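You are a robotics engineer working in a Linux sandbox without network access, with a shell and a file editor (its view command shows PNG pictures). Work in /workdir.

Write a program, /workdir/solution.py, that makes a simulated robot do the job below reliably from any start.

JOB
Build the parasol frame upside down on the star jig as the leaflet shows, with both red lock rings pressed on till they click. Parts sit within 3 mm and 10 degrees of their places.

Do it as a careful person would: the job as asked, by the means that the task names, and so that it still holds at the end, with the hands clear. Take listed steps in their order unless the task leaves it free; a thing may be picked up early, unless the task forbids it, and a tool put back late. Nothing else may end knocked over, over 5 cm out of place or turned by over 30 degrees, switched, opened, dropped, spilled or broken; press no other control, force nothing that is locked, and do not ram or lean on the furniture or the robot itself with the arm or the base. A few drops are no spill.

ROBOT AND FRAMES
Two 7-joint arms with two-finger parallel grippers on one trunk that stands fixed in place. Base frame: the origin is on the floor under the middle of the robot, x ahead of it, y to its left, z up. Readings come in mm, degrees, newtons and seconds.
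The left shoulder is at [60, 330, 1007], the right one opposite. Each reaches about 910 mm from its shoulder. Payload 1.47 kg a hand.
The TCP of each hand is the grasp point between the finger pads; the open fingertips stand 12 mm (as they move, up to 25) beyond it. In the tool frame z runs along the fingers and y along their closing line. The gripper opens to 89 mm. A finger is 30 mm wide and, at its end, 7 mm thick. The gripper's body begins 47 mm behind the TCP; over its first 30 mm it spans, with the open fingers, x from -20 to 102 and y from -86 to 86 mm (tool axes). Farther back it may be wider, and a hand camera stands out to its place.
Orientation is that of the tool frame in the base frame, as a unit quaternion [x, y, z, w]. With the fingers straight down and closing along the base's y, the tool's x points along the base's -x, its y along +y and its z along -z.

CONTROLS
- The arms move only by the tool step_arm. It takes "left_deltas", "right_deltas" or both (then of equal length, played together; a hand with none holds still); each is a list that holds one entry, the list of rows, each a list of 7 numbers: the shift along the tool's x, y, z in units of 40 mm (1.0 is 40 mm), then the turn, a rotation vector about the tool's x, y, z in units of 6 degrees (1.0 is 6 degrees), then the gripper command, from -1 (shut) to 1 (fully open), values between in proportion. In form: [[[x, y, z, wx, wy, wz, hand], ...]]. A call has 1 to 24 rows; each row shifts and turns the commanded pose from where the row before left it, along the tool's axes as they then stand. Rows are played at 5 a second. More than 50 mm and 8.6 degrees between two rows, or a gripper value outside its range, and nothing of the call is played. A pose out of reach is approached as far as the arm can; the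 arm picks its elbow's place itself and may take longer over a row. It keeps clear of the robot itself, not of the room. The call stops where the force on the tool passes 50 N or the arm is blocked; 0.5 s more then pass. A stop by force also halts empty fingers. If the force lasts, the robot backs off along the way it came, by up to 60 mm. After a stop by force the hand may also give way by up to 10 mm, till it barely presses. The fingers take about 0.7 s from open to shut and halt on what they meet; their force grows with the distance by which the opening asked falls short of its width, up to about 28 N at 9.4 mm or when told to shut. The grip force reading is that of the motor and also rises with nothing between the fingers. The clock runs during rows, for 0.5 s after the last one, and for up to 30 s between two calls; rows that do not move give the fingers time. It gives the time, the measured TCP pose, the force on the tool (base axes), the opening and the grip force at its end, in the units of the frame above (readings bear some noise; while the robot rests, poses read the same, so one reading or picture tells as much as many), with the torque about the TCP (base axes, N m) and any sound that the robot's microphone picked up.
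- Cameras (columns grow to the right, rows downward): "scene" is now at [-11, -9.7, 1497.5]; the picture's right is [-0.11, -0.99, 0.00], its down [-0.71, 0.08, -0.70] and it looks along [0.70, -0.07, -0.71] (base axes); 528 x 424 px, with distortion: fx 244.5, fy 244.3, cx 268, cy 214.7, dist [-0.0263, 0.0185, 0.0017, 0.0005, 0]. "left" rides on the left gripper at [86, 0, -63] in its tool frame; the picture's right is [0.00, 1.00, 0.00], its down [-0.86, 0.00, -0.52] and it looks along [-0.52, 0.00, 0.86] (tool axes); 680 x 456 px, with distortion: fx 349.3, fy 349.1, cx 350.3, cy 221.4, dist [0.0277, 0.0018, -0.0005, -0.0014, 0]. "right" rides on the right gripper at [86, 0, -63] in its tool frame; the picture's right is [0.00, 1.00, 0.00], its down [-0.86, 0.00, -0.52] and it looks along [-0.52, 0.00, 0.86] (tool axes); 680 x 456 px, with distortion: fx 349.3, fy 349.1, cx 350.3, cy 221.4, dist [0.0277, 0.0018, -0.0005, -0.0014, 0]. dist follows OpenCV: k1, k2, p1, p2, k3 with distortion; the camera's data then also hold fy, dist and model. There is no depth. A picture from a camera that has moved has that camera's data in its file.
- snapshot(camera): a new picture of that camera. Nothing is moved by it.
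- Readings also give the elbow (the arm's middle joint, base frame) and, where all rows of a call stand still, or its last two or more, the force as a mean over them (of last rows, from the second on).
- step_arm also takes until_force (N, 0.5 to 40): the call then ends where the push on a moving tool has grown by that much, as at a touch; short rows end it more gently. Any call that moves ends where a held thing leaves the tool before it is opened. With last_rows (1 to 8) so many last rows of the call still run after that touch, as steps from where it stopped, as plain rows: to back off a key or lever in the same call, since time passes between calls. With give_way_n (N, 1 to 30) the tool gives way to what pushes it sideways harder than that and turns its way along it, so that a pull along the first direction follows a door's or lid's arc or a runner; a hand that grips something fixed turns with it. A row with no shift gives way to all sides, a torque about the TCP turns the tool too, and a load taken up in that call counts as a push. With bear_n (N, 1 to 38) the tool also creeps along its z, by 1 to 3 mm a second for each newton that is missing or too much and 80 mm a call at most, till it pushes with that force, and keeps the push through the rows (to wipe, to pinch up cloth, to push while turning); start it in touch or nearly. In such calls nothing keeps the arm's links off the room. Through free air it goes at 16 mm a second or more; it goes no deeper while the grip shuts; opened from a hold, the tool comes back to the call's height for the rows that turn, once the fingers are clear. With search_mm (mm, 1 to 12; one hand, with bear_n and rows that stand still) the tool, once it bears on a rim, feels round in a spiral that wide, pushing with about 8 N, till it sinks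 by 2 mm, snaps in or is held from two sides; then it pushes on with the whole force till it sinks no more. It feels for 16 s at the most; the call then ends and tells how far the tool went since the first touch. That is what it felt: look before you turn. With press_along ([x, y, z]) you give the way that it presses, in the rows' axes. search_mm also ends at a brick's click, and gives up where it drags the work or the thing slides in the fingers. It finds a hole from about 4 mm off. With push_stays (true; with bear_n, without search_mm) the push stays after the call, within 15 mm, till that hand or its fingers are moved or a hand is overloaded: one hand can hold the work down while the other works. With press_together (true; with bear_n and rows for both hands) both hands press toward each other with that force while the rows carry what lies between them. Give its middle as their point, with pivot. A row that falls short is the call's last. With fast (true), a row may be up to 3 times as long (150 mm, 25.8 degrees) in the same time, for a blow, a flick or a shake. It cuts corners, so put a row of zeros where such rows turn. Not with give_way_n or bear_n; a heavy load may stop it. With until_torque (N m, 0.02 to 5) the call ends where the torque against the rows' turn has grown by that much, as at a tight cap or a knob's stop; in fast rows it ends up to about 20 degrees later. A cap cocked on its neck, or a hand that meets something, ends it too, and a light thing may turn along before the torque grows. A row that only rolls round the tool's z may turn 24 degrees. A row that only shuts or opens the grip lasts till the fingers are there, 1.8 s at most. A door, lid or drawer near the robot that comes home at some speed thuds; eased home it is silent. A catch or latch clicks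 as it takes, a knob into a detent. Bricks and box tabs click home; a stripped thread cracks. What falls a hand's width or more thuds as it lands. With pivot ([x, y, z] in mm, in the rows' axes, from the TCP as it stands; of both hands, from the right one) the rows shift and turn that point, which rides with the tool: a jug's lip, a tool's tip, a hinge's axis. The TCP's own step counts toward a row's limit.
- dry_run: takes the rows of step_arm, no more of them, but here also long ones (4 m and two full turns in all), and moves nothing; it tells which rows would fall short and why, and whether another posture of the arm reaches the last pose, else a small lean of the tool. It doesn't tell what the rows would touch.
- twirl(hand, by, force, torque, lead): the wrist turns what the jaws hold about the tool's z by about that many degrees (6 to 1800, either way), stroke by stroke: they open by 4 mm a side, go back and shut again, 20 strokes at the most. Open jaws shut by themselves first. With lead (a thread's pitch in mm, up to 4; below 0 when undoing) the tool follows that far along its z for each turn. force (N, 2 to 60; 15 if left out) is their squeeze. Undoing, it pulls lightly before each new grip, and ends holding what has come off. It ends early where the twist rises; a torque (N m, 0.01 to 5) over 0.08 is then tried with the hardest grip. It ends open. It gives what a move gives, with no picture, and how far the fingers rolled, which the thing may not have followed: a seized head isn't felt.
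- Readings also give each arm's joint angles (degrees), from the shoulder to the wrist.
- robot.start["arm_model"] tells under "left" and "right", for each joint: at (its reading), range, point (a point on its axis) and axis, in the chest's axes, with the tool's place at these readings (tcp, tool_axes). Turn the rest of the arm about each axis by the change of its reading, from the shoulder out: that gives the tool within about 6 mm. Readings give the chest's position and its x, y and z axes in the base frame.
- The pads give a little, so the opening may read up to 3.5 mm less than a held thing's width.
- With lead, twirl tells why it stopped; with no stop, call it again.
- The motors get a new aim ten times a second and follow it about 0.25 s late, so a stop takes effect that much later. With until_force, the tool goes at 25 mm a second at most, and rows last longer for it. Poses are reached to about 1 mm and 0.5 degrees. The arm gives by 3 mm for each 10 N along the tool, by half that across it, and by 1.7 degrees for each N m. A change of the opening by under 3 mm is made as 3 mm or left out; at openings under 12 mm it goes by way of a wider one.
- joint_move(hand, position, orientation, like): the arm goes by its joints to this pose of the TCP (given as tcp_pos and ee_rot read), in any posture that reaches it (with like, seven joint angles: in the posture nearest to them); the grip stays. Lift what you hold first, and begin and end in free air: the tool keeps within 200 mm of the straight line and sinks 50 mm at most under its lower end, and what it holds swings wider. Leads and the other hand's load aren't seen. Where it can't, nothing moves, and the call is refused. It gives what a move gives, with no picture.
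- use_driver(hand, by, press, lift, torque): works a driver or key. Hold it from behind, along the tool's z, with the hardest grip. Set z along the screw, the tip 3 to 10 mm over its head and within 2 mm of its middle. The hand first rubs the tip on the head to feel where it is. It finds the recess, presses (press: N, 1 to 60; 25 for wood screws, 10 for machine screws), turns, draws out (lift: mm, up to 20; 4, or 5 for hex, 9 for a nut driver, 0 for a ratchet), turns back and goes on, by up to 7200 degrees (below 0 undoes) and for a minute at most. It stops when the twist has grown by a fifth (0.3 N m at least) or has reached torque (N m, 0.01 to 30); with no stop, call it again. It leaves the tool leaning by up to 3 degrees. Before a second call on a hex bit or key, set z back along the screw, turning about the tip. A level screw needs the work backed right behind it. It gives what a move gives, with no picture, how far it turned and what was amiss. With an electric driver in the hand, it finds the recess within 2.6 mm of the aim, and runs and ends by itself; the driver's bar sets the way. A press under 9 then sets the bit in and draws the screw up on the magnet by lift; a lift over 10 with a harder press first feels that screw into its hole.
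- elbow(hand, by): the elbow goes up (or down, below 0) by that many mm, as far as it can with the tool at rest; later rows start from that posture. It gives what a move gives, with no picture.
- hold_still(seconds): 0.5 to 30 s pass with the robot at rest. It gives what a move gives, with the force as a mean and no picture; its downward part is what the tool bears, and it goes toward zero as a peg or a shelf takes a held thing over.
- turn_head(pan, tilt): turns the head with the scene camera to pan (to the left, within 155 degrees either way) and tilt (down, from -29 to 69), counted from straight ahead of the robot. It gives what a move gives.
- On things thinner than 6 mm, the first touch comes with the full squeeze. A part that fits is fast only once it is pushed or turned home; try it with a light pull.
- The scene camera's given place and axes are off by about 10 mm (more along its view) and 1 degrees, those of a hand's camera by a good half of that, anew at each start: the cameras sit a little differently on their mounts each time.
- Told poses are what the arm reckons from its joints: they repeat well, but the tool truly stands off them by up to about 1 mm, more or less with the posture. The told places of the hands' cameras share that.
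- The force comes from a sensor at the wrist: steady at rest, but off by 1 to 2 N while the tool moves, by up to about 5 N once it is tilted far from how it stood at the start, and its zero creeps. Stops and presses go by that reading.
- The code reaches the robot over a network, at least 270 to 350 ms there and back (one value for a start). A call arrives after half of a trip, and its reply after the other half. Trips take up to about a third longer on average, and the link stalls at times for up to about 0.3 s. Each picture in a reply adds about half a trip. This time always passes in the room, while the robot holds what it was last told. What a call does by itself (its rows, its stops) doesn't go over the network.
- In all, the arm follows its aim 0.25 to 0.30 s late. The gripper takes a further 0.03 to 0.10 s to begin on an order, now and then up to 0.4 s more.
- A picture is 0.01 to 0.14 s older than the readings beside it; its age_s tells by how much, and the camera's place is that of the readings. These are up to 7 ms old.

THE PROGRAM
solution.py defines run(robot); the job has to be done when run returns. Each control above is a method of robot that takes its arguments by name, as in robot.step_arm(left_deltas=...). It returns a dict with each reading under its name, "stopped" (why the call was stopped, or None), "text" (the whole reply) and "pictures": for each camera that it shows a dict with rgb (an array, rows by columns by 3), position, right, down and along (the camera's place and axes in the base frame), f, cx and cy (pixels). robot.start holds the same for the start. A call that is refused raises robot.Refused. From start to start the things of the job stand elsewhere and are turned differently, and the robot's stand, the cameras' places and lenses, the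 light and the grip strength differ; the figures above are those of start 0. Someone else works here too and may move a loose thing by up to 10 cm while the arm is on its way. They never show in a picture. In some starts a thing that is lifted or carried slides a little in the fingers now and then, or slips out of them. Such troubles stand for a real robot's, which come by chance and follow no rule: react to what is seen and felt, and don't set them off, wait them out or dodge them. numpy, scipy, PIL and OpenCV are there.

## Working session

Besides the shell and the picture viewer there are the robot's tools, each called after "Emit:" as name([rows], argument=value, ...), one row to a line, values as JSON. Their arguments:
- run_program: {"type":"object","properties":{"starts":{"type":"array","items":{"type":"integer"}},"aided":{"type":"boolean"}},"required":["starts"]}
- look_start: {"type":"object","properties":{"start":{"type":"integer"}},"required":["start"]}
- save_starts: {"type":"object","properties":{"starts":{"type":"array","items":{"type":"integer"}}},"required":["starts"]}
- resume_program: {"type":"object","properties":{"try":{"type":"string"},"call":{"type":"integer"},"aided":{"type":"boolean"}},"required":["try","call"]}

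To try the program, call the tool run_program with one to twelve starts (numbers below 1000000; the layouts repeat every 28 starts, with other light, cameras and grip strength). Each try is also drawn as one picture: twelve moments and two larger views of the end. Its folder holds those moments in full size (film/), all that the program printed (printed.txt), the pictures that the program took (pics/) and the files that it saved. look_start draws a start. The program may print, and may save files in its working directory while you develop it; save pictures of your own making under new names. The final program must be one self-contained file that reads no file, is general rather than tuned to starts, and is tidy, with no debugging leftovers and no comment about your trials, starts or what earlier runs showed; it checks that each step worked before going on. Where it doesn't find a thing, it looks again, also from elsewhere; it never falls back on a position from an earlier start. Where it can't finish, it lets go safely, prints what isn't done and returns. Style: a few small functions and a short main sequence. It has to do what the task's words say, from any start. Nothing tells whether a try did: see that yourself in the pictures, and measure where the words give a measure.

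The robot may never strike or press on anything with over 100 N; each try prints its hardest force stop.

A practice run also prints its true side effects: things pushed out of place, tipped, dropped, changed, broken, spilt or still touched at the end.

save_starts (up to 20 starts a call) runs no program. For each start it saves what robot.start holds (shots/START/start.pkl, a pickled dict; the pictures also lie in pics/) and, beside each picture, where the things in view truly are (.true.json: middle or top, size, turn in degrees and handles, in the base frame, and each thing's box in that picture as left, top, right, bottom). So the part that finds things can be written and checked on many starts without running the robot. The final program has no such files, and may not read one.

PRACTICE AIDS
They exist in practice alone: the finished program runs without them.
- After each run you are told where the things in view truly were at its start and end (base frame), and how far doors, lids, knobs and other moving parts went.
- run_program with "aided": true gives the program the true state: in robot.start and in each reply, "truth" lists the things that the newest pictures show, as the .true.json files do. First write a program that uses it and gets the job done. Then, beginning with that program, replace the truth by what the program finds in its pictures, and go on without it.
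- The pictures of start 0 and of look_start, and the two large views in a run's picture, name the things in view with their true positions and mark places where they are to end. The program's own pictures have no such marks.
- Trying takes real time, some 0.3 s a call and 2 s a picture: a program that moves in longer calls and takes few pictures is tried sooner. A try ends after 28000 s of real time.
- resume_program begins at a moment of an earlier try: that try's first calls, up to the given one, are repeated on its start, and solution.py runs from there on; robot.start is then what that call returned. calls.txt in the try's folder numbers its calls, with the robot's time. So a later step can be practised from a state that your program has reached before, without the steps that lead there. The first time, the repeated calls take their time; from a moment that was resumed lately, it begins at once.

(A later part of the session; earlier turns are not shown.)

```bash
cd /workdir && cat src/a_base.py src/f_main.py
```

```text
"""Builds the parasol frame upside down on the star jig.

Lengths are in mm and angles in degrees. A pose is a 4 x 4 matrix in the base frame.
"""
import contextlib
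import itertools

import cv2
import numpy as np
from scipy.optimize import least_squares
from scipy.spatial.transform import Rotation

SHOULDERS = {"left": np.array([60, 330, 1007.0]), "right": np.array([60, -330, 1007.0])}
STRETCH = 642                   # the farthest that the wrist gets from the shoulder
OPEN = 89                       # the widest opening of the fingers
CLEAR = 925                     # height of the TCP at which a hand clears the work
LOWEST = 855                    # the lowest that the TCP goes for a look
X, Y, Z = np.eye(3)


class Trouble(Exception):
    """A step did not work."""


# ---------------------------------------------------------------- poses

def shift(*by):
    pose = np.eye(4)
    pose[:3, 3] = np.hstack(by)
    return pose


def turn(vector):
    pose = np.eye(4)
    pose[:3, :3] = cv2.Rodrigues(np.radians(vector, dtype=float))[0]
    return pose


def nudge(six):
    """A shift and a rotation vector as one pose."""
    return shift(six[:3]) @ turn(six[3:])


def inv(pose):
    return np.linalg.inv(pose)


def carry(pose, points):
    return np.asarray(points, float) @ pose[:3, :3].T + pose[:3, 3]


def place_of(pose):
    return pose[:3, 3].copy()


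def rotation_of(pose):
    return Rotation.from_matrix(pose[:3, :3]).as_rotvec(degrees=True)


def length(vector):
    return np.linalg.norm(vector, axis=-1)


def unit(vector):
    return vector / (length(vector)[..., None] + 1e-9)


def bearing(vector):
    return np.degrees(np.arctan2(vector[1], vector[0]))


def heading(yaw):
    return np.stack([np.cos(np.radians(yaw)), np.sin(np.radians(yaw)), 0 * yaw], -1)


def wrap(angle, period=360):
    return (angle + period / 2) % period - period / 2


def tilt_of(pose):
    return np.degrees(np.arccos(np.clip(pose[2, 2], -1, 1)))


def levelled(pose, height):
    return shift(pose[:2, 3], height) @ turn(Z * bearing(pose[:, 0]))


def hand(yaw, pitch=0, roll=0):
    """The tool with its camera's side towards yaw, and its fingers leaning that way by pitch."""
    return turn(Z * yaw) @ turn(Y * -pitch) @ turn(X * (roll + 180))


def lean_and_yaw(pose):
    """Splits a tool's pose so that it is turn(lean) @ hand(yaw)."""
    axis = np.cross(-Z, pose[:3, 2])
    lean = unit(axis) * (180 - tilt_of(pose))
    return lean, bearing((turn(-lean) @ pose)[:, 0])


# ---------------------------------------------------------------- pictures

CAMERA = shift(86.1, 0, -63.3) @ turn(Z * 90) @ turn(X * -31.15)       # a hand's camera in the tool's frame


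def finger_tip(opening):
    """How far the fingertips stand beyond the TCP."""
    return np.interp(opening, [36, 60, OPEN], [24.4, 20, 11.5])


def blur(image, sigma):
    return cv2.GaussianBlur(image, (0, 0), sigma)


class View:
    """A picture from a hand's camera, in colours relative to the jig's plate."""

    def __init__(self, picture, arm):
        self.told = shift(picture["position"])
        axes = np.column_stack([picture["right"], picture["down"], picture["along"]])
        self.told[:3, :3] = Rotation.from_matrix(axes).as_matrix()
        self.camera = self.told @ arm.mount
        self.focus = np.array([picture["f"], picture["fy"]])
        self.centre = np.array([picture["cx"], picture["cy"]])
        self.lens = picture["dist"]
        self.tool = self.told @ inv(CAMERA)
        self.rgb = (picture["rgb"] / arm.white).astype(np.float32)
        self.free = np.ones(self.rgb.shape[:2], np.uint8)
        tip, half = finger_tip(arm.opening), arm.opening / 2
        outline = [(-0.7, tip), (8, tip), (14.5, tip - 8), (-0.7, -35), (27, -35)]
        for side in (-1, 1):
            self.hide(carry(self.tool, [(x, side * (half + y), z + 0.7) for x in (-16, 16) for y, z in outline]))

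    def pixels(self, points, camera=None):
        seen = carry(inv(self.camera if camera is None else camera), points)
        x, y = np.moveaxis(np.clip(seen[..., :2] / np.maximum(seen[..., 2:], 1), -3, 3), -1, 0)
        k1, k2, p1, p2, k3 = self.lens
        r2 = x * x + y * y
        k = 1 + r2 * (k1 + r2 * (k2 + r2 * k3))
        bent = [x * k + 2 * p1 * x * y + p2 * (r2 + 2 * x * x), y * k + 2 * p2 * x * y + p1 * (r2 + 2 * y * y)]
        return np.stack(bent, -1) * self.focus + self.centre

    def hide(self, corners):
        """Leaves out the part of the picture that a convex body covers."""
        cv2.fillConvexPoly(self.free, cv2.convexHull(np.rint(self.pixels(corners)).astype(np.int32)), 0)

    def colours(self, pixels):
        """The colours at a table of pixels; NaN where nothing is seen."""
        pixels = pixels.astype(np.float32)
        rgb = cv2.remap(self.rgb, pixels, None, cv2.INTER_LINEAR, borderMode=cv2.BORDER_REPLICATE)
        rgb[cv2.remap(self.free, pixels, None, cv2.INTER_NEAREST) == 0] = np.nan
        return rgb

    def plan(self, middle, half, step):
        """The picture laid on the level square about middle, and the place of each of its cells."""
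        ticks = np.arange(-half, half + step / 2, step)
        places = middle + ticks[:, None, None] * Y + ticks[None, :, None] * X
        return self.colours(self.pixels(places)), places


def brightness(rgb):
    return rgb.mean(-1)


def darkness(rgb):
    return -brightness(rgb)


def dimness(rgb):
    """Darkness to which the red lines do not add."""
    return -rgb[..., 0]


def redness(rgb):
    return (rgb[..., 0] - rgb[..., 1]) / (brightness(rgb) + 0.06)


def greenness(rgb):
    return (rgb[..., 1] - (rgb[..., 0] + rgb[..., 2]) / 2) / (brightness(rgb) + 0.06)


def warmth(rgb):
    return (rgb[..., 0] - rgb[..., 2]) / (brightness(rgb) + 0.06)


def purple(rgb):
    """Red and blue together: high on the grey plate, low on the green table."""
    return (rgb[..., 0] + rgb[..., 2]) / 2


# ---------------------------------------------------------------- arms

class Arm:
    """One arm with its gripper and camera. aim is the pose that it was last told."""

    def __init__(self, robot, side):
        self.robot, self.side, self.shoulder = robot, side, SHOULDERS[side]
        self.outward = np.sign(self.shoulder[1])
        self.mount, self.white, self.jig = np.eye(4), np.full(3, 170.0), None
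        self.read(robot.start)
        self.aim, self.grip, self.heard = self.pose, OPEN, ""
        self.racked, self.grasps, self.taken_at, self.lost_at, self.hub_yaw = [], [], None, None, 0

    def read(self, reply):
        self.pose = shift(reply[self.side + "_tcp_pos"])
        self.pose[:3, :3] = Rotation.from_quat(reply[self.side + "_ee_rot"]).as_matrix()
        self.opening = reply[self.side + "_width"]
        self.force = np.array(reply[self.side + "_ft_force"])
        self.joints = np.array(reply[self.side + "_joint angles"])

    def azimuth(self, place):
        return bearing(place - self.shoulder)

    def stretch(self, pose):
        """How far from the shoulder the wrist has to be for this pose."""
        arm = carry(pose, -247 * Z) - self.shoulder
        along = arm @ pose[:3, 2]
        return np.hypot(length(arm - along * pose[:3, 2]) - 76, along)

    def strain(self, pose):
        """0 for an easy pose, 1 at the limit of the arm: stretched, folded up, or with the wrist wound up."""
        wrist = carry(pose, -247 * Z)
        folded = (400 - min(length((wrist - self.shoulder)[:2]), length((place_of(pose) - self.shoulder)[:2]) + 40)) / 165
        wound = (abs(wrap(lean_and_yaw(pose)[1] - self.azimuth(wrist))) - 120) / 100
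        return max(0, (self.stretch(pose) - 560) / (STRETCH - 560), folded, wound)

    def rows(self, poses):
        steps = [inv(a) @ b for a, b in zip([self.aim] + poses, poses)]
        return [[*map(float, np.r_[place_of(s) / 40, rotation_of(s) / 6, 2 * self.grip / OPEN - 1])] for s in steps]

    def play(self, poses, **options):
        """Goes through the poses. Returns whether it got to the last one."""
        for first in range(0, len(poses), 24):
            batch = poses[first:first + 24]
            reply = self.robot.step_arm(**{self.side + "_deltas": [self.rows(batch)]}, **options)
            self.read(reply)
            self.heard += reply["text"]
            self.aim, lag = batch[-1], inv(batch[-1]) @ self.pose
            if self.grip == 0 and self.opening < 0.8:
                self.aim, self.lost_at = self.pose, place_of(self.pose)
                raise Trouble("the fingers are empty")
            if reply["stopped"] or length(self.force) < 4 and (length(place_of(lag)) > 8 or length(rotation_of(lag)) > 3):
                self.aim = self.pose
                return False
            if length(self.force) < 1.5:
                self.aim = self.aim @ nudge(0.25 * np.r_[place_of(lag), rotation_of(lag)])
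        return True

    def route(self, origin, goal, step):
        """Poses on the straight way to the goal, with a turn that keeps the wrist within its range."""
        (lean, yaw), (new_lean, new_yaw) = lean_and_yaw(origin), lean_and_yaw(goal)
        start, end = place_of(origin), place_of(goal)
        spin = wrap(new_yaw - yaw)
        if abs(spin) > 30:
            yaw_by_wrist = self.azimuth(place_of(self.pose)) + self.outward * self.joints[6]
            yaw = yaw_by_wrist + wrap(yaw - yaw_by_wrist)
            spin = self.azimuth(end) + wrap(new_yaw - self.azimuth(end)) - yaw
        count = max(length(end - start) / step, np.hypot(spin, length(new_lean - lean)) / 7)
        shares = np.cumsum([0.5] + [1] * int(count) + [0.6, 0.2]) if count > 0.02 else np.ones(1)
        return [shift(start + s * (end - start)) @ turn(lean + s * (new_lean - lean)) @ hand(yaw + s * spin)
                for s in shares / shares[-1]]

    def reach(self, *goals, step=45):
        poses = []
        for goal in goals:
            poses += self.route(poses[-1] if poses else self.aim, goal, step)
        return self.play(poses + poses[-1:])

    def go(self, *goals, step=45):
        if not self.reach(*goals, step=step):
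            raise Trouble(f"the {self.side} arm did not get to {place_of(goals[-1]).round()}")

    def aloft(self, pose, height=CLEAR):
        """The pose raised clear of the work, and drawn in if that is out of reach."""
        pose = shift(Z * max(height - pose[2, 3], 0)) @ pose
        while self.stretch(pose) > STRETCH:
            pose = shift(-5 * heading(self.azimuth(place_of(pose)))) @ pose
        return pose

    def flipped(self):
        """Whether the shoulder or the wrist has turned over, towards the limits of its joints."""
        return (abs(self.joints[[0, 2]]) > [120, 100]).any() or abs(self.joints[4]) > 90 and self.joints[5] < 0

    def unwind(self, goal):
        """Goes by the joints to the arm's plain posture, if there is a way: well above the goal, or else on the way to it."""
        azimuth = self.azimuth(place_of(goal))
        halfway = shift(self.shoulder + 420 * heading(azimuth)) @ hand(azimuth)
        if not self.reach(self.aloft(self.aim, CLEAR + 70)):
            self.reach(halfway)
        for pose in (self.aloft(goal, CLEAR + 70), halfway):
            like = self.outward * np.array([-azimuth, 0, 0, 0, 0, 0, wrap(lean_and_yaw(pose)[1] - azimuth)]) + [0, 0, 0, 100, 0, 70, 0]
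            with contextlib.suppress(self.robot.Refused):
                self.read(self.robot.joint_move(hand=self.side, position=place_of(pose).tolist(), like=like.tolist(),
                                                orientation=Rotation.from_matrix(pose[:3, :3]).as_quat().tolist()))
                self.aim = pose
                return
            log('REFUSED unwind')

    def travel(self, goal):
        """Goes up, over and down to the goal."""
        if self.flipped() or not self.reach(self.aloft(self.aim), self.aloft(goal)) or self.flipped():
            self.unwind(goal)
            self.go(self.aloft(goal))
        if length(place_of(goal - self.aim)) > 2:
            self.go(goal)

    def lift(self, by, step=20):
        self.go(shift(Z * by) @ self.aim, step=step)

    def feel(self, goal, force, step=2.0):
        """Moves straight on to the goal, without turning. Returns how far short a touch stopped it."""
        start, way = self.aim, place_of(goal) - place_of(self.aim)
        shares = np.linspace(0, 1, int(length(way) / step) + 2)[1:]
        done = self.play([shift(share * way) @ start for share in shares], until_force=force)
        return 0 if done else length(place_of(goal) - place_of(self.aim))

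    def settle(self, goal, point):
        """Goes to the goal, and corrects the aim till this point of the tool is where the goal puts it."""
        self.go(goal, step=10)
        for _ in range(2):
            miss = (carry(goal, point) - carry(self.pose, point)) * [1, 1, 0]
            if not 0.35 < length(miss) < 2.5:
                break
            self.play([shift(miss) @ self.aim] * 3)

    def fingers(self, opening):
        self.grip = opening
        self.play([self.aim] * 2)

    def look(self):
        return View(self.robot.snapshot(camera=self.side)["pictures"][self.side], self)

    def viewpoint(self, target, distance, twist=0, lean=31):
        """A pose in reach with the camera aimed at the target; lean 31 without twist looks straight down."""
        back = shift(-carry(CAMERA, distance * Z))
        for more, swing in sorted(itertools.product(range(0, 40, 4), range(-120, 121, 15)), key=lambda c: c[0] + abs(c[1])):
            yaw = self.azimuth(target) + swing
            pose = shift(target) @ turn(heading(yaw - 90) * (lean + more)) @ hand(yaw + twist) @ back
            pose = shift(max(LOWEST - pose[2, 3], 0) * unit(place_of(pose @ CAMERA) - target)) @ pose
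            if self.strain(pose) < 0.9:
                return pose
        raise Trouble(f"the {self.side} camera cannot get to see {target.round()}")

    def look_at(self, target, distance, twist=0, lean=31):
        self.grip = OPEN
        self.travel(self.viewpoint(target, distance, twist, lean))
        return self.look()

    def park(self):
        self.travel(shift(400, 500 * self.outward, 1020) @ hand(0))


# ---------------------------------------------------------------- fitting lines and edges

class Marks:
    """Points on a line or an edge of a model.

    The shade, a function of the colours, is higher on a line of this width than beside it;
    without a width it falls along `across`, over an edge.
    """

    def __init__(self, points, along, across, shade, least, width=0, run=1.5):
        self.points, self.along, self.across = (a.reshape(-1, 3) for a in np.broadcast_arrays(points, along, across))
        self.shade, self.least, self.width, self.run = shade, least, width, run

    def seek(self, view, pose, reach):
        """Finds the marks within reach of where the pose puts them: (points, pixels, normals per mm)."""
        at, along, across = (view.pixels(carry(pose, self.points + d)) for d in (0, self.along, self.across))
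        along, across = along - at, across - at
        normal = unit(along)[:, ::-1] * [1, -1]
        normal *= np.where((normal * across).sum(1) < 0, -1, 1)[:, None]
        scale = view.focus[0] / length(carry(pose, self.points) - place_of(view.camera))
        wing = np.hypot(0.9 * self.width * scale, 2.5) if self.width else np.full(len(at), 1.3)
        ticks = np.linspace(-1, 1, 2 * int(2 * reach * np.median(scale)) + 9)
        offsets = ticks * reach * scale[:, None]

        def shade_at(by):
            spots = at[:, None] + normal[:, None] * (offsets + by[:, None])[..., None]
            return self.shade(np.mean([view.colours(spots + k * self.run * along[:, None]) for k in (-1, -0.3, 0.3, 1)], 0))

        before, after = shade_at(-wing), shade_at(wing)
        if self.width:
            middle = (shade_at(-wing / 4) + shade_at(wing / 4)) / 2
            score = middle - np.maximum(before, after)
        else:
            score = before - after
        score = np.nan_to_num(score, nan=-9)
        top = score.argmax(1)[:, None]
        peak = np.take_along_axis(score, top, 1)
        near = abs(offsets - np.take_along_axis(offsets, top, 1)) < wing[:, None] + 0.5
        weight = np.clip(score - peak / 2, 0, None) * near + 1e-9
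        found = at + normal * ((weight * offsets).sum(1) / weight.sum(1))[:, None]
        good = (peak[:, 0] > self.least) & ~(near & (score == -9)).any(1) & (abs(ticks[top[:, 0]]) < 1)
        return self.points[good], found[good], (normal / scale[:, None])[good]


def misses(view, pose, sighting, camera=None):
    """How far, in mm, the pose puts marks from where they were seen."""
    points, pixels, normals = sighting
    return ((view.pixels(carry(pose, points), camera) - pixels) * normals).sum(1)


def sight(view, pose, marks, reach):
    return [np.concatenate(column) for column in zip(*(m.seek(view, pose, reach) for m in marks))]


def fit_marks(views, marks, pose, doubt, reaches, pivot=0 * Z):
    """The pose that puts the marks where the views show them; doubt is how far it may be off, along and about its axes."""
    def moved(six):
        return pose @ shift(pivot) @ nudge(six * doubt) @ shift(-pivot)

    def errors(six):
        return np.concatenate([misses(view, moved(six), sighting) for view, sighting in seen] + [0.1 * six])

    six = np.zeros(6)
    for reach in reaches:
        seen = [(view, sight(view, moved(six), marks, reach)) for view in views]
        six = least_squares(errors, six, loss="soft_l1" if reach > 3 else "cauchy", f_scale=0.3, max_nfev=15).x
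    return moved(six)


def agreeing(view, pose, marks, within=0.7):
    """How many of the marks are seen where the pose puts them."""
    return int((abs(misses(view, pose, sight(view, pose, marks, 2.5))) < within).sum())


# ---------------------------------------------------------------- the jig

# The jig's frame lies in the middle of its plate's top, with x along a red line.
TABLE, BOARD = -5.6, 3.4        # heights in that frame
SPOKES = heading(60.0 * np.arange(6))[:, None]
SIDES = heading(30 + 60.0 * np.arange(6))[:, None]
RED_LINES = Marks(SPOKES * np.arange(28, 130, 5)[:, None], SPOKES, np.cross(Z, SPOKES), redness, 0.05, width=1)
PLATE_EDGES = Marks(140.2 * SIDES + np.cross(Z, SIDES) * np.arange(-55, 56, 10)[:, None],
                    np.cross(Z, SIDES), SIDES, purple, 0.08)
JIG_MARKS = [RED_LINES, PLATE_EDGES]


def hexagon(yaw, step):
    """+1 on the plate and -1 on a band about it."""
    ticks = np.arange(-190, 191, step)
    cells = ticks[:, None, None] * Y + ticks[None, :, None] * X
    out = (cells @ heading(yaw + 30 + 60.0 * np.arange(6)).T).max(-1)
    inside, band = (out < 138) & (out > 100), (out > 142) & (out < 162)
    return (inside / inside.sum() - band / band.sum()).astype(np.float32)


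def spot_jig(view, level):
    """The jig's rough pose, from the grey hexagon on the green table."""
    rgb, places = view.plan(np.r_[view.camera[:2, 3], level], 480, 4)
    grey = np.nan_to_num(np.min([2 - 16 * greenness(rgb), 4 - 10 * warmth(rgb), 8 * brightness(rgb) - 3], 0).clip(-1, 1))
    scores = np.array([cv2.filter2D(grey, -1, hexagon(yaw, 4), borderType=cv2.BORDER_CONSTANT) for yaw in range(0, 60, 3)])
    best = np.unravel_index(scores.argmax(), scores.shape)
    if scores[best] < 0.9:
        raise Trouble("the jig is not in view")
    return shift(places[best[1:]]) @ turn(Z * 3 * best[0])


def sight_jig(arm, view):
    """The jig's pose as this view has it. The jig is loose, so the arm keeps track of it."""
    jig = fit_marks([view], JIG_MARKS, arm.jig, [4, 4, 2, 0.3, 0.3, 1], (9, 4, 2))
    if agreeing(view, jig, JIG_MARKS) < 30:
        raise Trouble("the jig is not where it was")
    arm.jig = levelled(jig, arm.jig[2, 3])
    return jig


def finger_edges(side):
    """The outline of an open finger, in the tool's frame."""
    edges = (([(15, y, 10.5) for y in (47, 48.5, 50)], Y, Z), ([(x, 44.4, 10) for x in range(-10, 11, 5)], X, Z),
             ([(-13.85, 44.4, z) for z in range(-14, 7, 5)], Z, -X), ([(15, 52.5, z) for z in (0, 4, 8)], Z, side * Y))
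    return [Marks(np.multiply(points, [1, side, 1]), along, across, darkness, 0.1) for points, along, across in edges]


def fit_mount(views, jig):
    """How the camera sits on the hand and how the jig lies, so that the jig and the fingers are where the views show them."""
    def errors(x):
        return np.concatenate([misses(view, pose, sighting, view.told @ nudge(x[:6])) for view, *sightings in seen
                               for pose, sighting in zip((jig @ nudge(x[6:]), view.tool), sightings)] + [0.3 * x / doubt])

    x, doubt = np.zeros(12), np.array([5, 5, 8, 1, 1, 1, 20, 20, 10, 0.1, 0.1, 5])
    for reach in (24, 12, 5, 2):
        seen = [(view, sight(view, jig @ nudge(x[6:]), JIG_MARKS, reach),
                 sight(view, view.tool, finger_edges(-1) + finger_edges(1), min(reach, 8))) for view in views]
        fit = least_squares(errors, x, loss="soft_l1" if reach > 5 else "cauchy", f_scale=0.4, max_nfev=30)
        x = fit.x
        for view in views:
            view.camera = view.told @ nudge(x[:6])
    if (abs(fit.fun) < 0.6).sum() < 350:
        raise Trouble("the jig's lines are not seen well enough")
    log('cal', x[:6], (abs(fit.fun) < 0.6).sum(), place_of(jig @ nudge(x[6:])))
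    return nudge(x[:6]), jig @ nudge(x[6:])


def calibrate(arm, jig):
    """Finds how the camera truly sits on the hand, its white, and the jig's pose, from several looks at the jig."""
    arm.robot.tag = "cal"  # dev
    views = [arm.look_at(place_of(jig), *how) for how in ((290, -75, 12), (240, -10, 55), (300, 0, 8), (290, 75, 12))]
    plate = carry(jig, SIDES * np.arange(40, 120, 10)[:, None])
    white = np.nanmedian([view.colours(view.pixels(plate)) for view in views], axis=(0, 1, 2))
    for view in views:
        view.rgb /= white
        view.free[:] = 1
    arm.mount, jig = fit_mount(views, jig)
    arm.white, arm.jig = arm.white * white, levelled(jig, jig[2, 3])


def find_jig(arm):
    """Finds the jig and calibrates the camera on it. A jig that was known keeps the numbers of its spokes."""
    for x, y in ((560, 0), (560, 200), (560, -200), (400, 0), (700, 0)):
        with contextlib.suppress(Trouble):
            arm.robot.tag = "over"  # dev
            jig = spot_jig(arm.look_at(np.array([x, y, 745.0]), 430), 745)
            if arm.jig is not None:
                jig = jig @ turn(Z * 60 * round(bearing((inv(jig) @ arm.jig)[:, 0]) / 60))
            return calibrate(arm, jig)
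    raise Trouble("the jig was not found")
# ---------------------------------------------------------------- the job

def let_go(arm):
    """Puts back what the hand still holds, opens it and lifts it clear."""
    if arm.grip == 0 and arm.opening > 0.8:
        with contextlib.suppress(Trouble, arm.robot.Refused):
            arm.travel(shift(Z * 30) @ arm.taken_at)
        arm.feel(shift(Z * min(arm.taken_at[2, 3] - arm.aim[2, 3], 0)) @ arm.aim, 3, step=3)
    arm.fingers(min(max(arm.opening + 10, arm.grip), OPEN))
    arm.reach(arm.aloft(arm.aim), step=20)


def persist(arm, name, attempts):
    """Makes one attempt after another till one works. After a trouble it lets go and makes sure of the jig."""
    for attempt in attempts:
        try:
            if attempt():
                return
        except (Trouble, arm.robot.Refused) as trouble:
            print(f"{name}: {trouble}")
            log('TROUBLE', name, trouble)
            let_go(arm)
            try:
                arm.robot.tag = "check"  # dev
                sight_jig(arm, arm.look_at(place_of(arm.jig), 330))
            except Trouble:
                find_jig(arm)
    raise Trouble(f"{name}: no attempt worked")


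def install(arm, part, seat):
    """Brings a part to its seat, again and again till it is seen there."""
    bring, inspect = (bring_rod, on_spoke) if isinstance(part, Rod) else (bring_round, on_post)

    def mend():
        home, astray = inspect(arm, part, seat)
        return home or bring(arm, part, seat, astray)

    persist(arm, part.name, [lambda: bring(arm, part, seat, None)] + [mend] * 7)


def lock(arm, height):
    persist(arm, "lock ring", [lambda: press(arm, height) or True] * 3)


def begin(arm, other, rod):
    """Gets the other arm out of the way, and finds the jig and the rack."""
    other.park()
    find_jig(arm)
    arm.racked = [carry(pose, rod.rack) for pose in racked_rods(arm, rod)]


def steps(arm, other, rod):
    """One tier of the frame, as (what it is, step, its arguments)."""
    hub, height = rod.hub, rod.hub_height
    return [(f"finding the jig with the {arm.side} arm", begin, arm, other, rod), (hub.name, install, arm, hub, height),
            *((f"{rod.name} {spoke + 1}", install, arm, rod, spoke) for spoke in range(6)),
            (f"ring on the {hub.name}", install, arm, RING, height + CROWN), (f"locking the {hub.name}", lock, arm, height + CROWN)]


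def run(robot):
    left, right = Arm(robot, "left"), Arm(robot, "right")
    to_do = steps(left, right, RIB) + steps(right, left, STRETCHER)
    to_do = robot.prepare(to_do, left, right)  # dev
    try:
        while to_do:
            _, step, *arguments = to_do[0]
            step(*arguments)
            robot.done(to_do[0], left, right)  # dev
            to_do.pop(0)
    except (Trouble, robot.Refused) as trouble:
        print(f"Stopped at {trouble}. Not done:", ", ".join(name for name, *_ in to_do))
    for arm in (left, right):
        with contextlib.suppress(Trouble, robot.Refused):
            arm.park()
```

```bash
cd /workdir && cat src/b_round.py src/c_take.py
```

```text
# ---------------------------------------------------------------- seeing hubs and rings

SIDE, TOP, BORE, HOLE = (255 * np.eye(4)).tolist()      # the kinds of face, a channel each
FLOOR = [100, 155, 0, 0]
TONES = np.float32([[1, -0.3], [1, 0.5], [0.9, -0.4], [0.4, 0], [0, 0]])    # their usual cover and shading, and the rim's
TONE_HOLD = np.diag(np.float32([12, 7, 4, 1, 3]))


def circle(radius, height):
    return heading(np.arange(0.0, 360, 18)) * radius + Z * height


def prism(base, height, look=TOP):
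    """An upright convex body: its corners, the corners of its top, and how that top looks."""
    return np.r_[base, base + Z * height], base + Z * height, look


def crown():
    """The six teeth of a hub, each a floor and a wall, with a slot along x."""
    rim = 16.5 * heading(np.linspace(-23, 23, 4))
    floor, wall = np.r_[rim, [(8, 2.4, 0), (8, -2.4, 0)]], np.r_[rim, [(13.7, 4.7, 0), (13.7, -4.7, 0)]]
    return [prism(carry(turn(Z * yaw), base), *rest)
            for base, *rest in ((floor, 4, FLOOR), (wall, 9)) for yaw in range(30, 360, 60)]


def blackness(rgb):
    """How much like a hub each pixel is: darker than the ground, or without colour on coloured ground."""
    edge = np.r_[rgb[0], rgb[-1], rgb[:, 0], rgb[:, -1]]
    edge = edge[np.isfinite(edge[:, 0])]
    ground = np.median(edge, 0) if len(edge) else np.array([0.45, 0.65, 0.5])
    dark = 2 - 2.8 * rgb[..., 2] / ground[2]
    plain = np.minimum(1.5 - 2 * np.maximum(greenness(rgb) / 0.2, warmth(rgb) / 0.42), 1.7 - 1.5 * brightness(rgb))
    return np.clip(dark if greenness(ground) < 0.08 and warmth(ground) < 0.2 else np.maximum(dark, plain), 0, 1 - scarlet(rgb))


def scarlet(rgb):
    return np.clip((redness(rgb) - 0.38) / 0.4, 0, 1)


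class Round:
    """A hub or a ring: prisms about a bore. Its frame lies in the middle of its underside."""

    def __init__(self, name, shade, prisms, bore, height, girth, hold):
        self.name, self.shade, self.height, self.girth, self.hold = name, shade, height, girth, hold
        polygons = [polygon for body, top, _ in prisms for polygon in (body, top)] + [circle(bore / 2, z) for z in (0, height)]
        self.points, self.breaks = np.concatenate(polygons), np.cumsum([len(p) for p in polygons])[:-1]
        self.middles = np.array([body.mean(0) for body, _, _ in prisms])
        self.looks = [look for _, _, look in prisms]
        self.middle = shift(Z * height / 2)

    def draw(self, view, pose, corner, size):
        """The share of each pixel, in a square of the picture, that sides, tops and the bore's wall cover."""
        spots = (view.pixels(carry(pose, self.points)) - corner) * 3 + 1
        *hulls, foot, mouth = (cv2.convexHull(p) for p in np.split(spots.astype(np.float32), self.breaks))
        canvas = np.zeros((3 * size, 3 * size, 4), np.uint8)

        def fill(polygon, look):
            cv2.fillConvexPoly(canvas, np.rint(polygon * 8).astype(np.int32), look, shift=3)

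        eye = unit(carry(inv(pose), place_of(view.camera)) * [1, 1, 0])
        for i in np.argsort(self.middles @ (eye + Z / 100) + [100 * (look is TOP) for look in self.looks]):
            fill(hulls[2 * i], SIDE)
            fill(hulls[2 * i + 1], self.looks[i])
        fill(mouth, BORE)
        area, hole = cv2.intersectConvexConvex(foot, mouth)
        if area > 1:
            fill(hole, HOLE)
        return cv2.resize(canvas, (size, size), interpolation=cv2.INTER_AREA).astype(np.float32) / 255

    def patch(self, view, pose):
        """The square of the picture about the part: corner, size, the part's cover and shading, and where they count."""
        middle = place_of(pose @ self.middle)
        size = int(view.focus[0] / length(middle - place_of(view.camera)) * (self.height / 2 + 48))
        corner = np.rint(view.pixels(middle) - size / 2)
        rgb = view.colours(corner + np.stack(np.meshgrid(range(size), range(size)), -1))
        cover = np.nan_to_num(self.shade(rgb)).astype(np.float32)
        light, inner = np.log(np.nan_to_num(brightness(rgb)) + 0.05), cv2.erode(cover, np.ones((3, 3))) + 1e-6
        light -= np.average(light, weights=inner)
        light *= 0.4 / (np.sqrt(np.average(light ** 2, weights=inner)) + 0.05)
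        return corner, size, np.dstack([cover, inner * light]), np.isfinite(rgb[..., :1])

    def mismatch(self, view, pose, patch, sigma):
        """The picture less the drawing, whose faces and rim take the tones that suit best."""
        corner, size, shown, valid = patch
        faces = self.draw(view, pose, corner, size)
        cover = blur(faces.sum(2), 1.5)
        faces = blur(np.dstack([faces, 4 * cover * (1 - cover)]) * valid, sigma).reshape(-1, 5)
        shown = blur(shown, sigma).reshape(-1, 2)
        tones = np.linalg.solve(faces.T @ faces + TONE_HOLD ** 2, faces.T @ shown + TONE_HOLD ** 2 @ TONES)
        return np.r_[faces @ tones - shown, TONE_HOLD @ (tones - TONES)].ravel()

    def fit(self, views, pose, doubt, blurs, yaw=0):
        """The pose in which the part looks most like the views, and how much of it does not match.

        doubt is how far the pose may be off along and about the part's axes, turned by yaw.
        """
        axes = self.middle @ turn(Z * yaw)
        patches, doubt = [self.patch(view, pose) for view in views], np.array(doubt, float)

        def moved(six):
            return pose @ axes @ nudge(six) @ inv(axes)

        def errors(six, sigma):
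            return np.concatenate([self.mismatch(view, moved(six), patch, sigma) for view, patch in zip(views, patches)])

        six, free = np.zeros(6), doubt > 0
        for sigma in np.repeat(blurs, 3):
            steps = np.diag([0.3, 0.3, 0.6, 2, 2, 2])[free] * sigma
            slopes = np.array([(errors(six + s, sigma) - errors(six - s, sigma)) / (2 * s.sum()) for s in steps])
            prior = np.diag(2 / doubt[free] ** 2)
            six[free] -= 1.3 * np.linalg.solve(slopes @ slopes.T + prior, slopes @ errors(six, sigma) + prior @ six[free])
        return moved(six), (errors(six, 1) ** 2).sum() / (sum((patch[2] ** 2).sum() for patch in patches) + 1)


NOTCH = Round("notch", blackness, crown() + [prism(circle(8.5, 4), 16)], bore=12.5, height=20, girth=17, hold=10.5)
RUNNER = Round("runner", blackness, crown() + [prism(circle(8.5, 4), 16), prism(circle(7.4, 20), 16)],
               bore=8.5, height=36, girth=17, hold=10.5)
RING = Round("ring", scarlet, [(np.r_[circle(15.5, 0), circle(16.5, 1), circle(16.5, 7)], circle(15.8, 8), TOP)],
             bore=17.5, height=8, girth=33, hold=1.5)


def spot_rounds(view, part, level):
    """Places in the view where a blot of the part's colour and size lies on the table, the boards or the jig."""
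    rgb, places = view.plan(np.r_[view.camera[:2, 3], level + part.height / 3], 400, 2)
    distance = length(np.stack(np.meshgrid(*[np.arange(-44, 45, 2)] * 2), -1))

    def mean(image, inner, outer):
        mask = (distance >= inner) & (distance < outer)
        return cv2.filter2D(image, -1, (mask / mask.sum()).astype(np.float32), borderType=cv2.BORDER_CONSTANT)

    shade = part.shade(rgb)
    bench = (greenness(rgb) > 0.12) | (warmth(rgb) > 0.3) | (brightness(rgb) > 0.65)
    strange = np.nan_to_num(np.maximum(shade, ~bench), nan=0.5)
    score = mean(np.nan_to_num(shade), 8, 16) - 1.5 * mean(strange, 26, 40)
    peaks = np.argwhere((score > 0.35) & (score == cv2.dilate(score, np.ones((21, 21)))))
    return [(score[tuple(peak)], places[tuple(peak)]) for peak in peaks]


def pose_round(views, part, place):
    """The pose of a part that lies near the place, level or not, and how much of it does not match."""
    place = place_of(part.fit(views, shift(place) @ inv(part.middle), [8, 8, 8, 0, 0, 0], [5, 3])[0] @ part.middle)
    tilts = [0 * Z] + list(25 * heading(np.arange(0.0, 360, 60)))
    yaws = [0] if part is RING else [0, 20, 40]
    poses = [shift(place) @ turn(tilt) @ turn(Z * yaw) @ inv(part.middle) for tilt in tilts for yaw in yaws]
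    for blurs, keep in (([2], 4), ([1.5, 0.8], 1)):
        fits = sorted((part.fit(views, pose, [8, 8, 8, 30, 30, 20], blurs) for pose in poses), key=lambda fit: fit[1])
        poses = [pose for pose, _ in fits[:keep]]
    return fits[0]
# ---------------------------------------------------------------- handling hubs and rings

POST_TOP, COLLAR, SHOULDER = 108, 14, 61.5      # heights in the jig's frame
CROWN = 11                                      # height of a ring over its hub's underside
CORNER = np.array([-15, 0, 24.4])               # the fingertips' lower corner, when the fingers lean towards the camera


def obstacles(arm):
    """The tops of what stands in the hand's way: the jig's post, its forks and ribs, and the rack."""
    spoke = [(0, 0, POST_TOP), (60, 0, 52), (88, 0, 46), (118, 0, 48), (142, -6, 74), (142, 6, 74), (163, 0, 74)]
    return np.concatenate([carry(arm.jig @ turn(Z * yaw), spoke) for yaw in range(0, 360, 60)] + arm.racked)


def clearance(pose, opening, tops):
    """How near the hand, on its way down to this pose, comes to what stands under the tops; below 0 where they meet."""
    boxes = np.array([(-22, 102, 50 + 0.41 * opening, -77, -47), (-30, 30, 52, -160, -77), (-56, -33, 17, -115, -78),
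                      (-15, 15, opening / 2 + 27, -47, -10), (-15, 15, opening / 2 + 15, -10, 16), (-15, 15, opening / 2 + 8, 16, 24.4)])
    x, y, z = carry(inv(pose), (tops - Z * np.arange(0, 61, 10)[:, None, None]).reshape(-1, 3)).T[..., None]
    back, front, side, top, bottom = boxes.T
    outside = np.stack([np.maximum(back - x, x - front), abs(y) - side, np.maximum(top - z, z - bottom)], -1)
    return (length(outside.clip(0)) + outside.max(-1).clip(max=0)).min()


def crowding(pose, opening, tops):
    """A cost that grows as the hand gets within 8 mm of something."""
    return max(8 - clearance(pose, opening, tops), 0) / 4


def ground_under(jig, pose):
    """The height of what a level part in about this pose lies on: the plate, a board or the table."""
    x, y, z = place_of(inv(jig) @ pose)
    if (SIDES @ [x, y, 0]).max() < 140:
        return jig[2, 3]
    return jig[2, 3] + min((TABLE, BOARD), key=lambda level: abs(level - z))


def examine_round(arm, part, place):
    """Two close looks at a place: the part's pose there, or None, and the view from above."""
    views = [arm.look_at(place, 210, -40, 12), arm.look_at(place, 190)]
    pose, mismatch = pose_round(views, part, place)
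    log('examine', six(pose), tilt_of(pose), mismatch)
    if mismatch > 0.3 or not TABLE - 5 < pose[2, 3] - arm.jig[2, 3] < 25:
        return None, views[1]
    if tilt_of(pose) < 8.5:
        return part.fit(views, levelled(pose, ground_under(arm.jig, pose)), [2, 2, 0, 0, 0, 5], [0.8])[0], views[1]
    sunk = max(arm.jig[2, 3] + TABLE + 16 * np.sin(np.radians(tilt_of(pose))) - pose[2, 3], 0)
    return part.fit(views, shift(Z * sunk) @ pose, [2, 2, 0, 3, 3, 5], [0.8])[0], views[1]


def lookouts(arm):
    """Places to look down on: where a part was lost, where this arm's parts are laid out, and about the jig."""
    offsets = (-30, 320), (-200, 200), (100, 350), (-150, 480), (0, 0), (-80, -200)
    lost = [] if arm.lost_at is None else [np.r_[arm.lost_at[:2], arm.jig[2, 3]]]
    return lost + [place_of(arm.jig) + [x, y * arm.outward, 0] for x, y in offsets]


def find_round(arm, part):
    arm.robot.tag = "find " + part.name  # dev
    for lookout in lookouts(arm):
        spots = spot_rounds(arm.look_at(lookout, 380), part, arm.jig[2, 3])
        spots = [(length(place - lookout) / 500 - score, place) for score, place in spots if length(place - place_of(arm.jig)) > 40]
        for _, place in sorted(spots, key=lambda spot: spot[0])[:2]:
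            pose, view = examine_round(arm, part, place)
            if pose is not None:
                return pose, view
    raise Trouble("none was found")


def clutter(view, grasp, part, level):
    """How uneven, by the view, the ground is where the fingertips come down."""
    spots = [[(x, side * (part.girth / 2 + y), 0) for x in range(-12, 13, 2)] for side in (-1, 1) for y in range(2, 19, 2)]
    under = shift(carry(grasp, CORNER)[:2], level) @ turn(Z * lean_and_yaw(grasp)[1])
    rgb = np.nan_to_num(view.colours(view.pixels(carry(under, spots))), nan=0.5)
    return warmth(rgb).std() + np.log(brightness(rgb) + 0.05).std()


def awkward(arm, pose):
    return arm.strain(pose) ** 2 + abs(wrap(lean_and_yaw(pose)[1] - arm.azimuth(place_of(pose)))) / 200


def round_grasp(arm, part, pose, view):
    """The best way to hold the part by the fingertips' corners; one that was tried before counts for less."""
    grasps, tops = [], obstacles(arm)
    for yaw, pitch in itertools.product(range(0, 360, 10), (45, 39) if tilt_of(pose) > 1 else (45,)):
        grasp = pose @ shift(Z * part.hold) @ hand(yaw, pitch) @ shift(-CORNER)
        tips = carry(grasp, [(x, y * (part.girth / 2 + 13), 24.4) for x in (-15, 15) for y in (-1, 1)])
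        strain = max(arm.strain(grasp), arm.strain(shift(Z * 50) @ grasp))
        if strain < 0.95 and tilt_of(grasp) > 124 and tips[:, 2].min() > arm.jig[2, 3] + TABLE + 1:
            skew = abs(wrap(yaw, 60)) / 100 if part is not RING else 5 * clutter(view, grasp, part, pose[2, 3])
            tried = sum(length(place_of(grasp - other)) < 30 and grasp[:3, 1] @ other[:3, 1] > 0.9 for other in arm.grasps)
            crowd = crowding(grasp, part.girth + 10, tops) + crowding(shift(Z * 50) @ grasp, part.girth + 30, tops)
            grasps.append((awkward(arm, grasp) + skew + 3 * abs(grasp[2, 1]) + (45 - pitch) / 40 + tried + crowd, grasp))
    if not grasps:
        raise Trouble("it lies out of reach")
    return min(grasps, key=lambda grasp: grasp[0])[1]


def shut_on(arm, part, grasp, slack):
    """Lowers the fingers to the grasp and shuts them on the part."""
    arm.grasps.append(grasp)
    arm.go(shift(Z * 20) @ grasp)
    if arm.feel(grasp, 3, step=3) > slack:
        raise Trouble("the fingers met something on their way down")
    arm.fingers(0)
    arm.taken_at, arm.lost_at = arm.pose, None
    if abs(arm.opening - part.girth + 0.5) > 2.5:
        arm.fingers(arm.opening + 10)
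        raise Trouble("the fingers did not shut on it squarely")


def take_round(arm, part, pose, view):
    """Picks the part up. Returns its pose in the hand."""
    arm.robot.tag = "pre " + part.name  # dev
    grasp = round_grasp(arm, part, pose, view)
    arm.grip = part.girth + 30
    arm.travel(shift(Z * 50) @ grasp)
    seen, mismatch = part.fit([arm.look()], pose, [4, 4, 0, 0, 0, 5], [3, 1])
    log('pre', six(inv(pose) @ seen), mismatch)
    if mismatch > 0.35 or length(place_of(seen - pose)) > 4:
        raise Trouble("it has moved")
    arm.grip = part.girth + (8 if part is RING else 12)
    shut_on(arm, part, shift(place_of(seen - pose)) @ grasp, 3 if part is RING else 6)
    arm.lift(60)
    return inv(arm.taken_at) @ seen


def in_hand(view, part, held):
    """Where the held part sits in the fingers, by the view. The pads centre it and set it square."""
    middle = place_of(held @ part.middle) * [1, 0, 1]
    held = shift(middle) @ turn(np.degrees(np.cross(held[:3, 2], unit(held[:3, 2] * [1, 0, 1])))) @ shift(-place_of(held)) @ held
    doubt = [4, 1, 1, 0, 3, 0] if part is RING else [4, 1, 2, 0, 8, 10]
    pose, mismatch = part.fit([view], view.tool @ held @ inv(part.middle), doubt, [3, 1.5, 0.8], bearing(held[1, :2]) + 90)
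    log('in_hand', six(inv(view.tool @ held @ inv(part.middle)) @ pose), mismatch)
    if mismatch > 0.35:
        raise Trouble("it does not sit in the fingers as it should")
    return inv(view.tool) @ pose


def over_post(arm, jig, part, held, height):
    """The easiest pose of the hand that holds a part on the post's axis, a hub with its slots over the red lines."""
    poses = [jig @ shift(Z * height) @ turn(Z * yaw) @ inv(held) for yaw in range(0, 360, 10 if part is RING else 60)]
    return min(poses, key=lambda pose: awkward(arm, pose) + length(rotation_of(inv(arm.aim) @ pose)) / 300)


def thread(arm, part, held, height):
    """Slides the held part down the post to this height, feeling about where it catches, and lets go."""
    arm.robot.tag = "inhand " + part.name  # dev
    held = in_hand(arm.look(), part, held)
    arm.travel(over_post(arm, arm.jig, part, held, POST_TOP + 12))
    view = arm.look()
    jig, held = sight_jig(arm, view), in_hand(view, part, held)
    start = over_post(arm, jig, part, held, POST_TOP + 6)
    seat = shift((height - POST_TOP - 9) * jig[:3, 2]) @ start
    for aside in [0 * Z, *(1.6 * heading(np.arange(0.0, 720, 144)))]:
        arm.go(shift(aside) @ start, step=10)
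        short = arm.feel(shift(aside) @ seat, 6, step=3)
        log('thread', aside, short, arm.force)
        if short < 8:
            arm.fingers(part.girth + 10)
            return arm.lift(30)
        start = shift((short + 4) * jig[:3, 2]) @ seat
    raise Trouble("it does not go down the post")


def bring_round(arm, part, height, astray):
    thread(arm, part, take_round(arm, part, *(astray or find_round(arm, part))), height)


def fit_on_post(views, jig, part, height, yaw, blurs):
    """The pose of a part that is on the post at this height and about this yaw, and how much of it does not match."""
    for view in views:
        view.hide(carry(jig, np.r_[circle(6.5 if height < SHOULDER else 4.5, height + part.height), circle(4.5, POST_TOP)]))
    return part.fit(views, jig @ shift(Z * height) @ turn(Z * yaw), [0.7, 0.7, 0.7, 0, 0, 20], blurs)


def on_post(arm, part, height):
    """Whether the part sits where it belongs; and its pose with the view, if it is on the post at all."""
    arm.robot.tag = "after " + part.name  # dev
    view = arm.look_at(carry(arm.jig, Z * height), 225, 0, 50)
    jig = sight_jig(arm, view)
    fits = [fit_on_post([view], jig, part, height, yaw, [3, 1.5, 0.8]) for yaw in ([0] if part is RING else [0, 20, 40])]
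    pose, mismatch = min(fits, key=lambda fit: fit[1])
    log('on_post', six(inv(jig) @ pose), mismatch)
    if mismatch > 0.4:
        return False, None
    arm.hub_yaw = wrap(bearing((inv(jig) @ pose)[:, 0]), 60)
    return part is RING or abs(arm.hub_yaw) < 6, (pose, view)


def press(arm, height):
    """Presses on the ring at this height, with a fingertip on either side of the post, till it clicks."""
    arm.robot.tag = "press"  # dev
    held = inv(shift(Z * RING.height) @ hand(0, 45) @ shift(-CORNER))
    arm.grip = 22
    arm.travel(over_post(arm, arm.jig, RING, held, POST_TOP))
    above = over_post(arm, sight_jig(arm, arm.look()), RING, held, height + 6)
    arm.go(shift(Z * (POST_TOP - height - 6)) @ above)
    if arm.feel(shift(-10 * Z) @ above, 4, step=3) > 9:
        raise Trouble("the fingers met something on their way down")
    arm.heard = ""
    for _ in range(12):
        arm.play([shift(share * (0.3 * arm.force * [1, 1, 0] - 3 * Z)) @ arm.aim for share in np.linspace(0.2, 1, 5)])
        clicked = "snap" in arm.heard or "click" in arm.heard
        if clicked or arm.force[2] > 35:
            break
    log('snap', clicked, arm.force)
    arm.go(shift(Z * 10) @ arm.pose, shift(Z * 40) @ arm.pose, step=8)
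    if not clicked:
        raise Trouble("it did not click")
```

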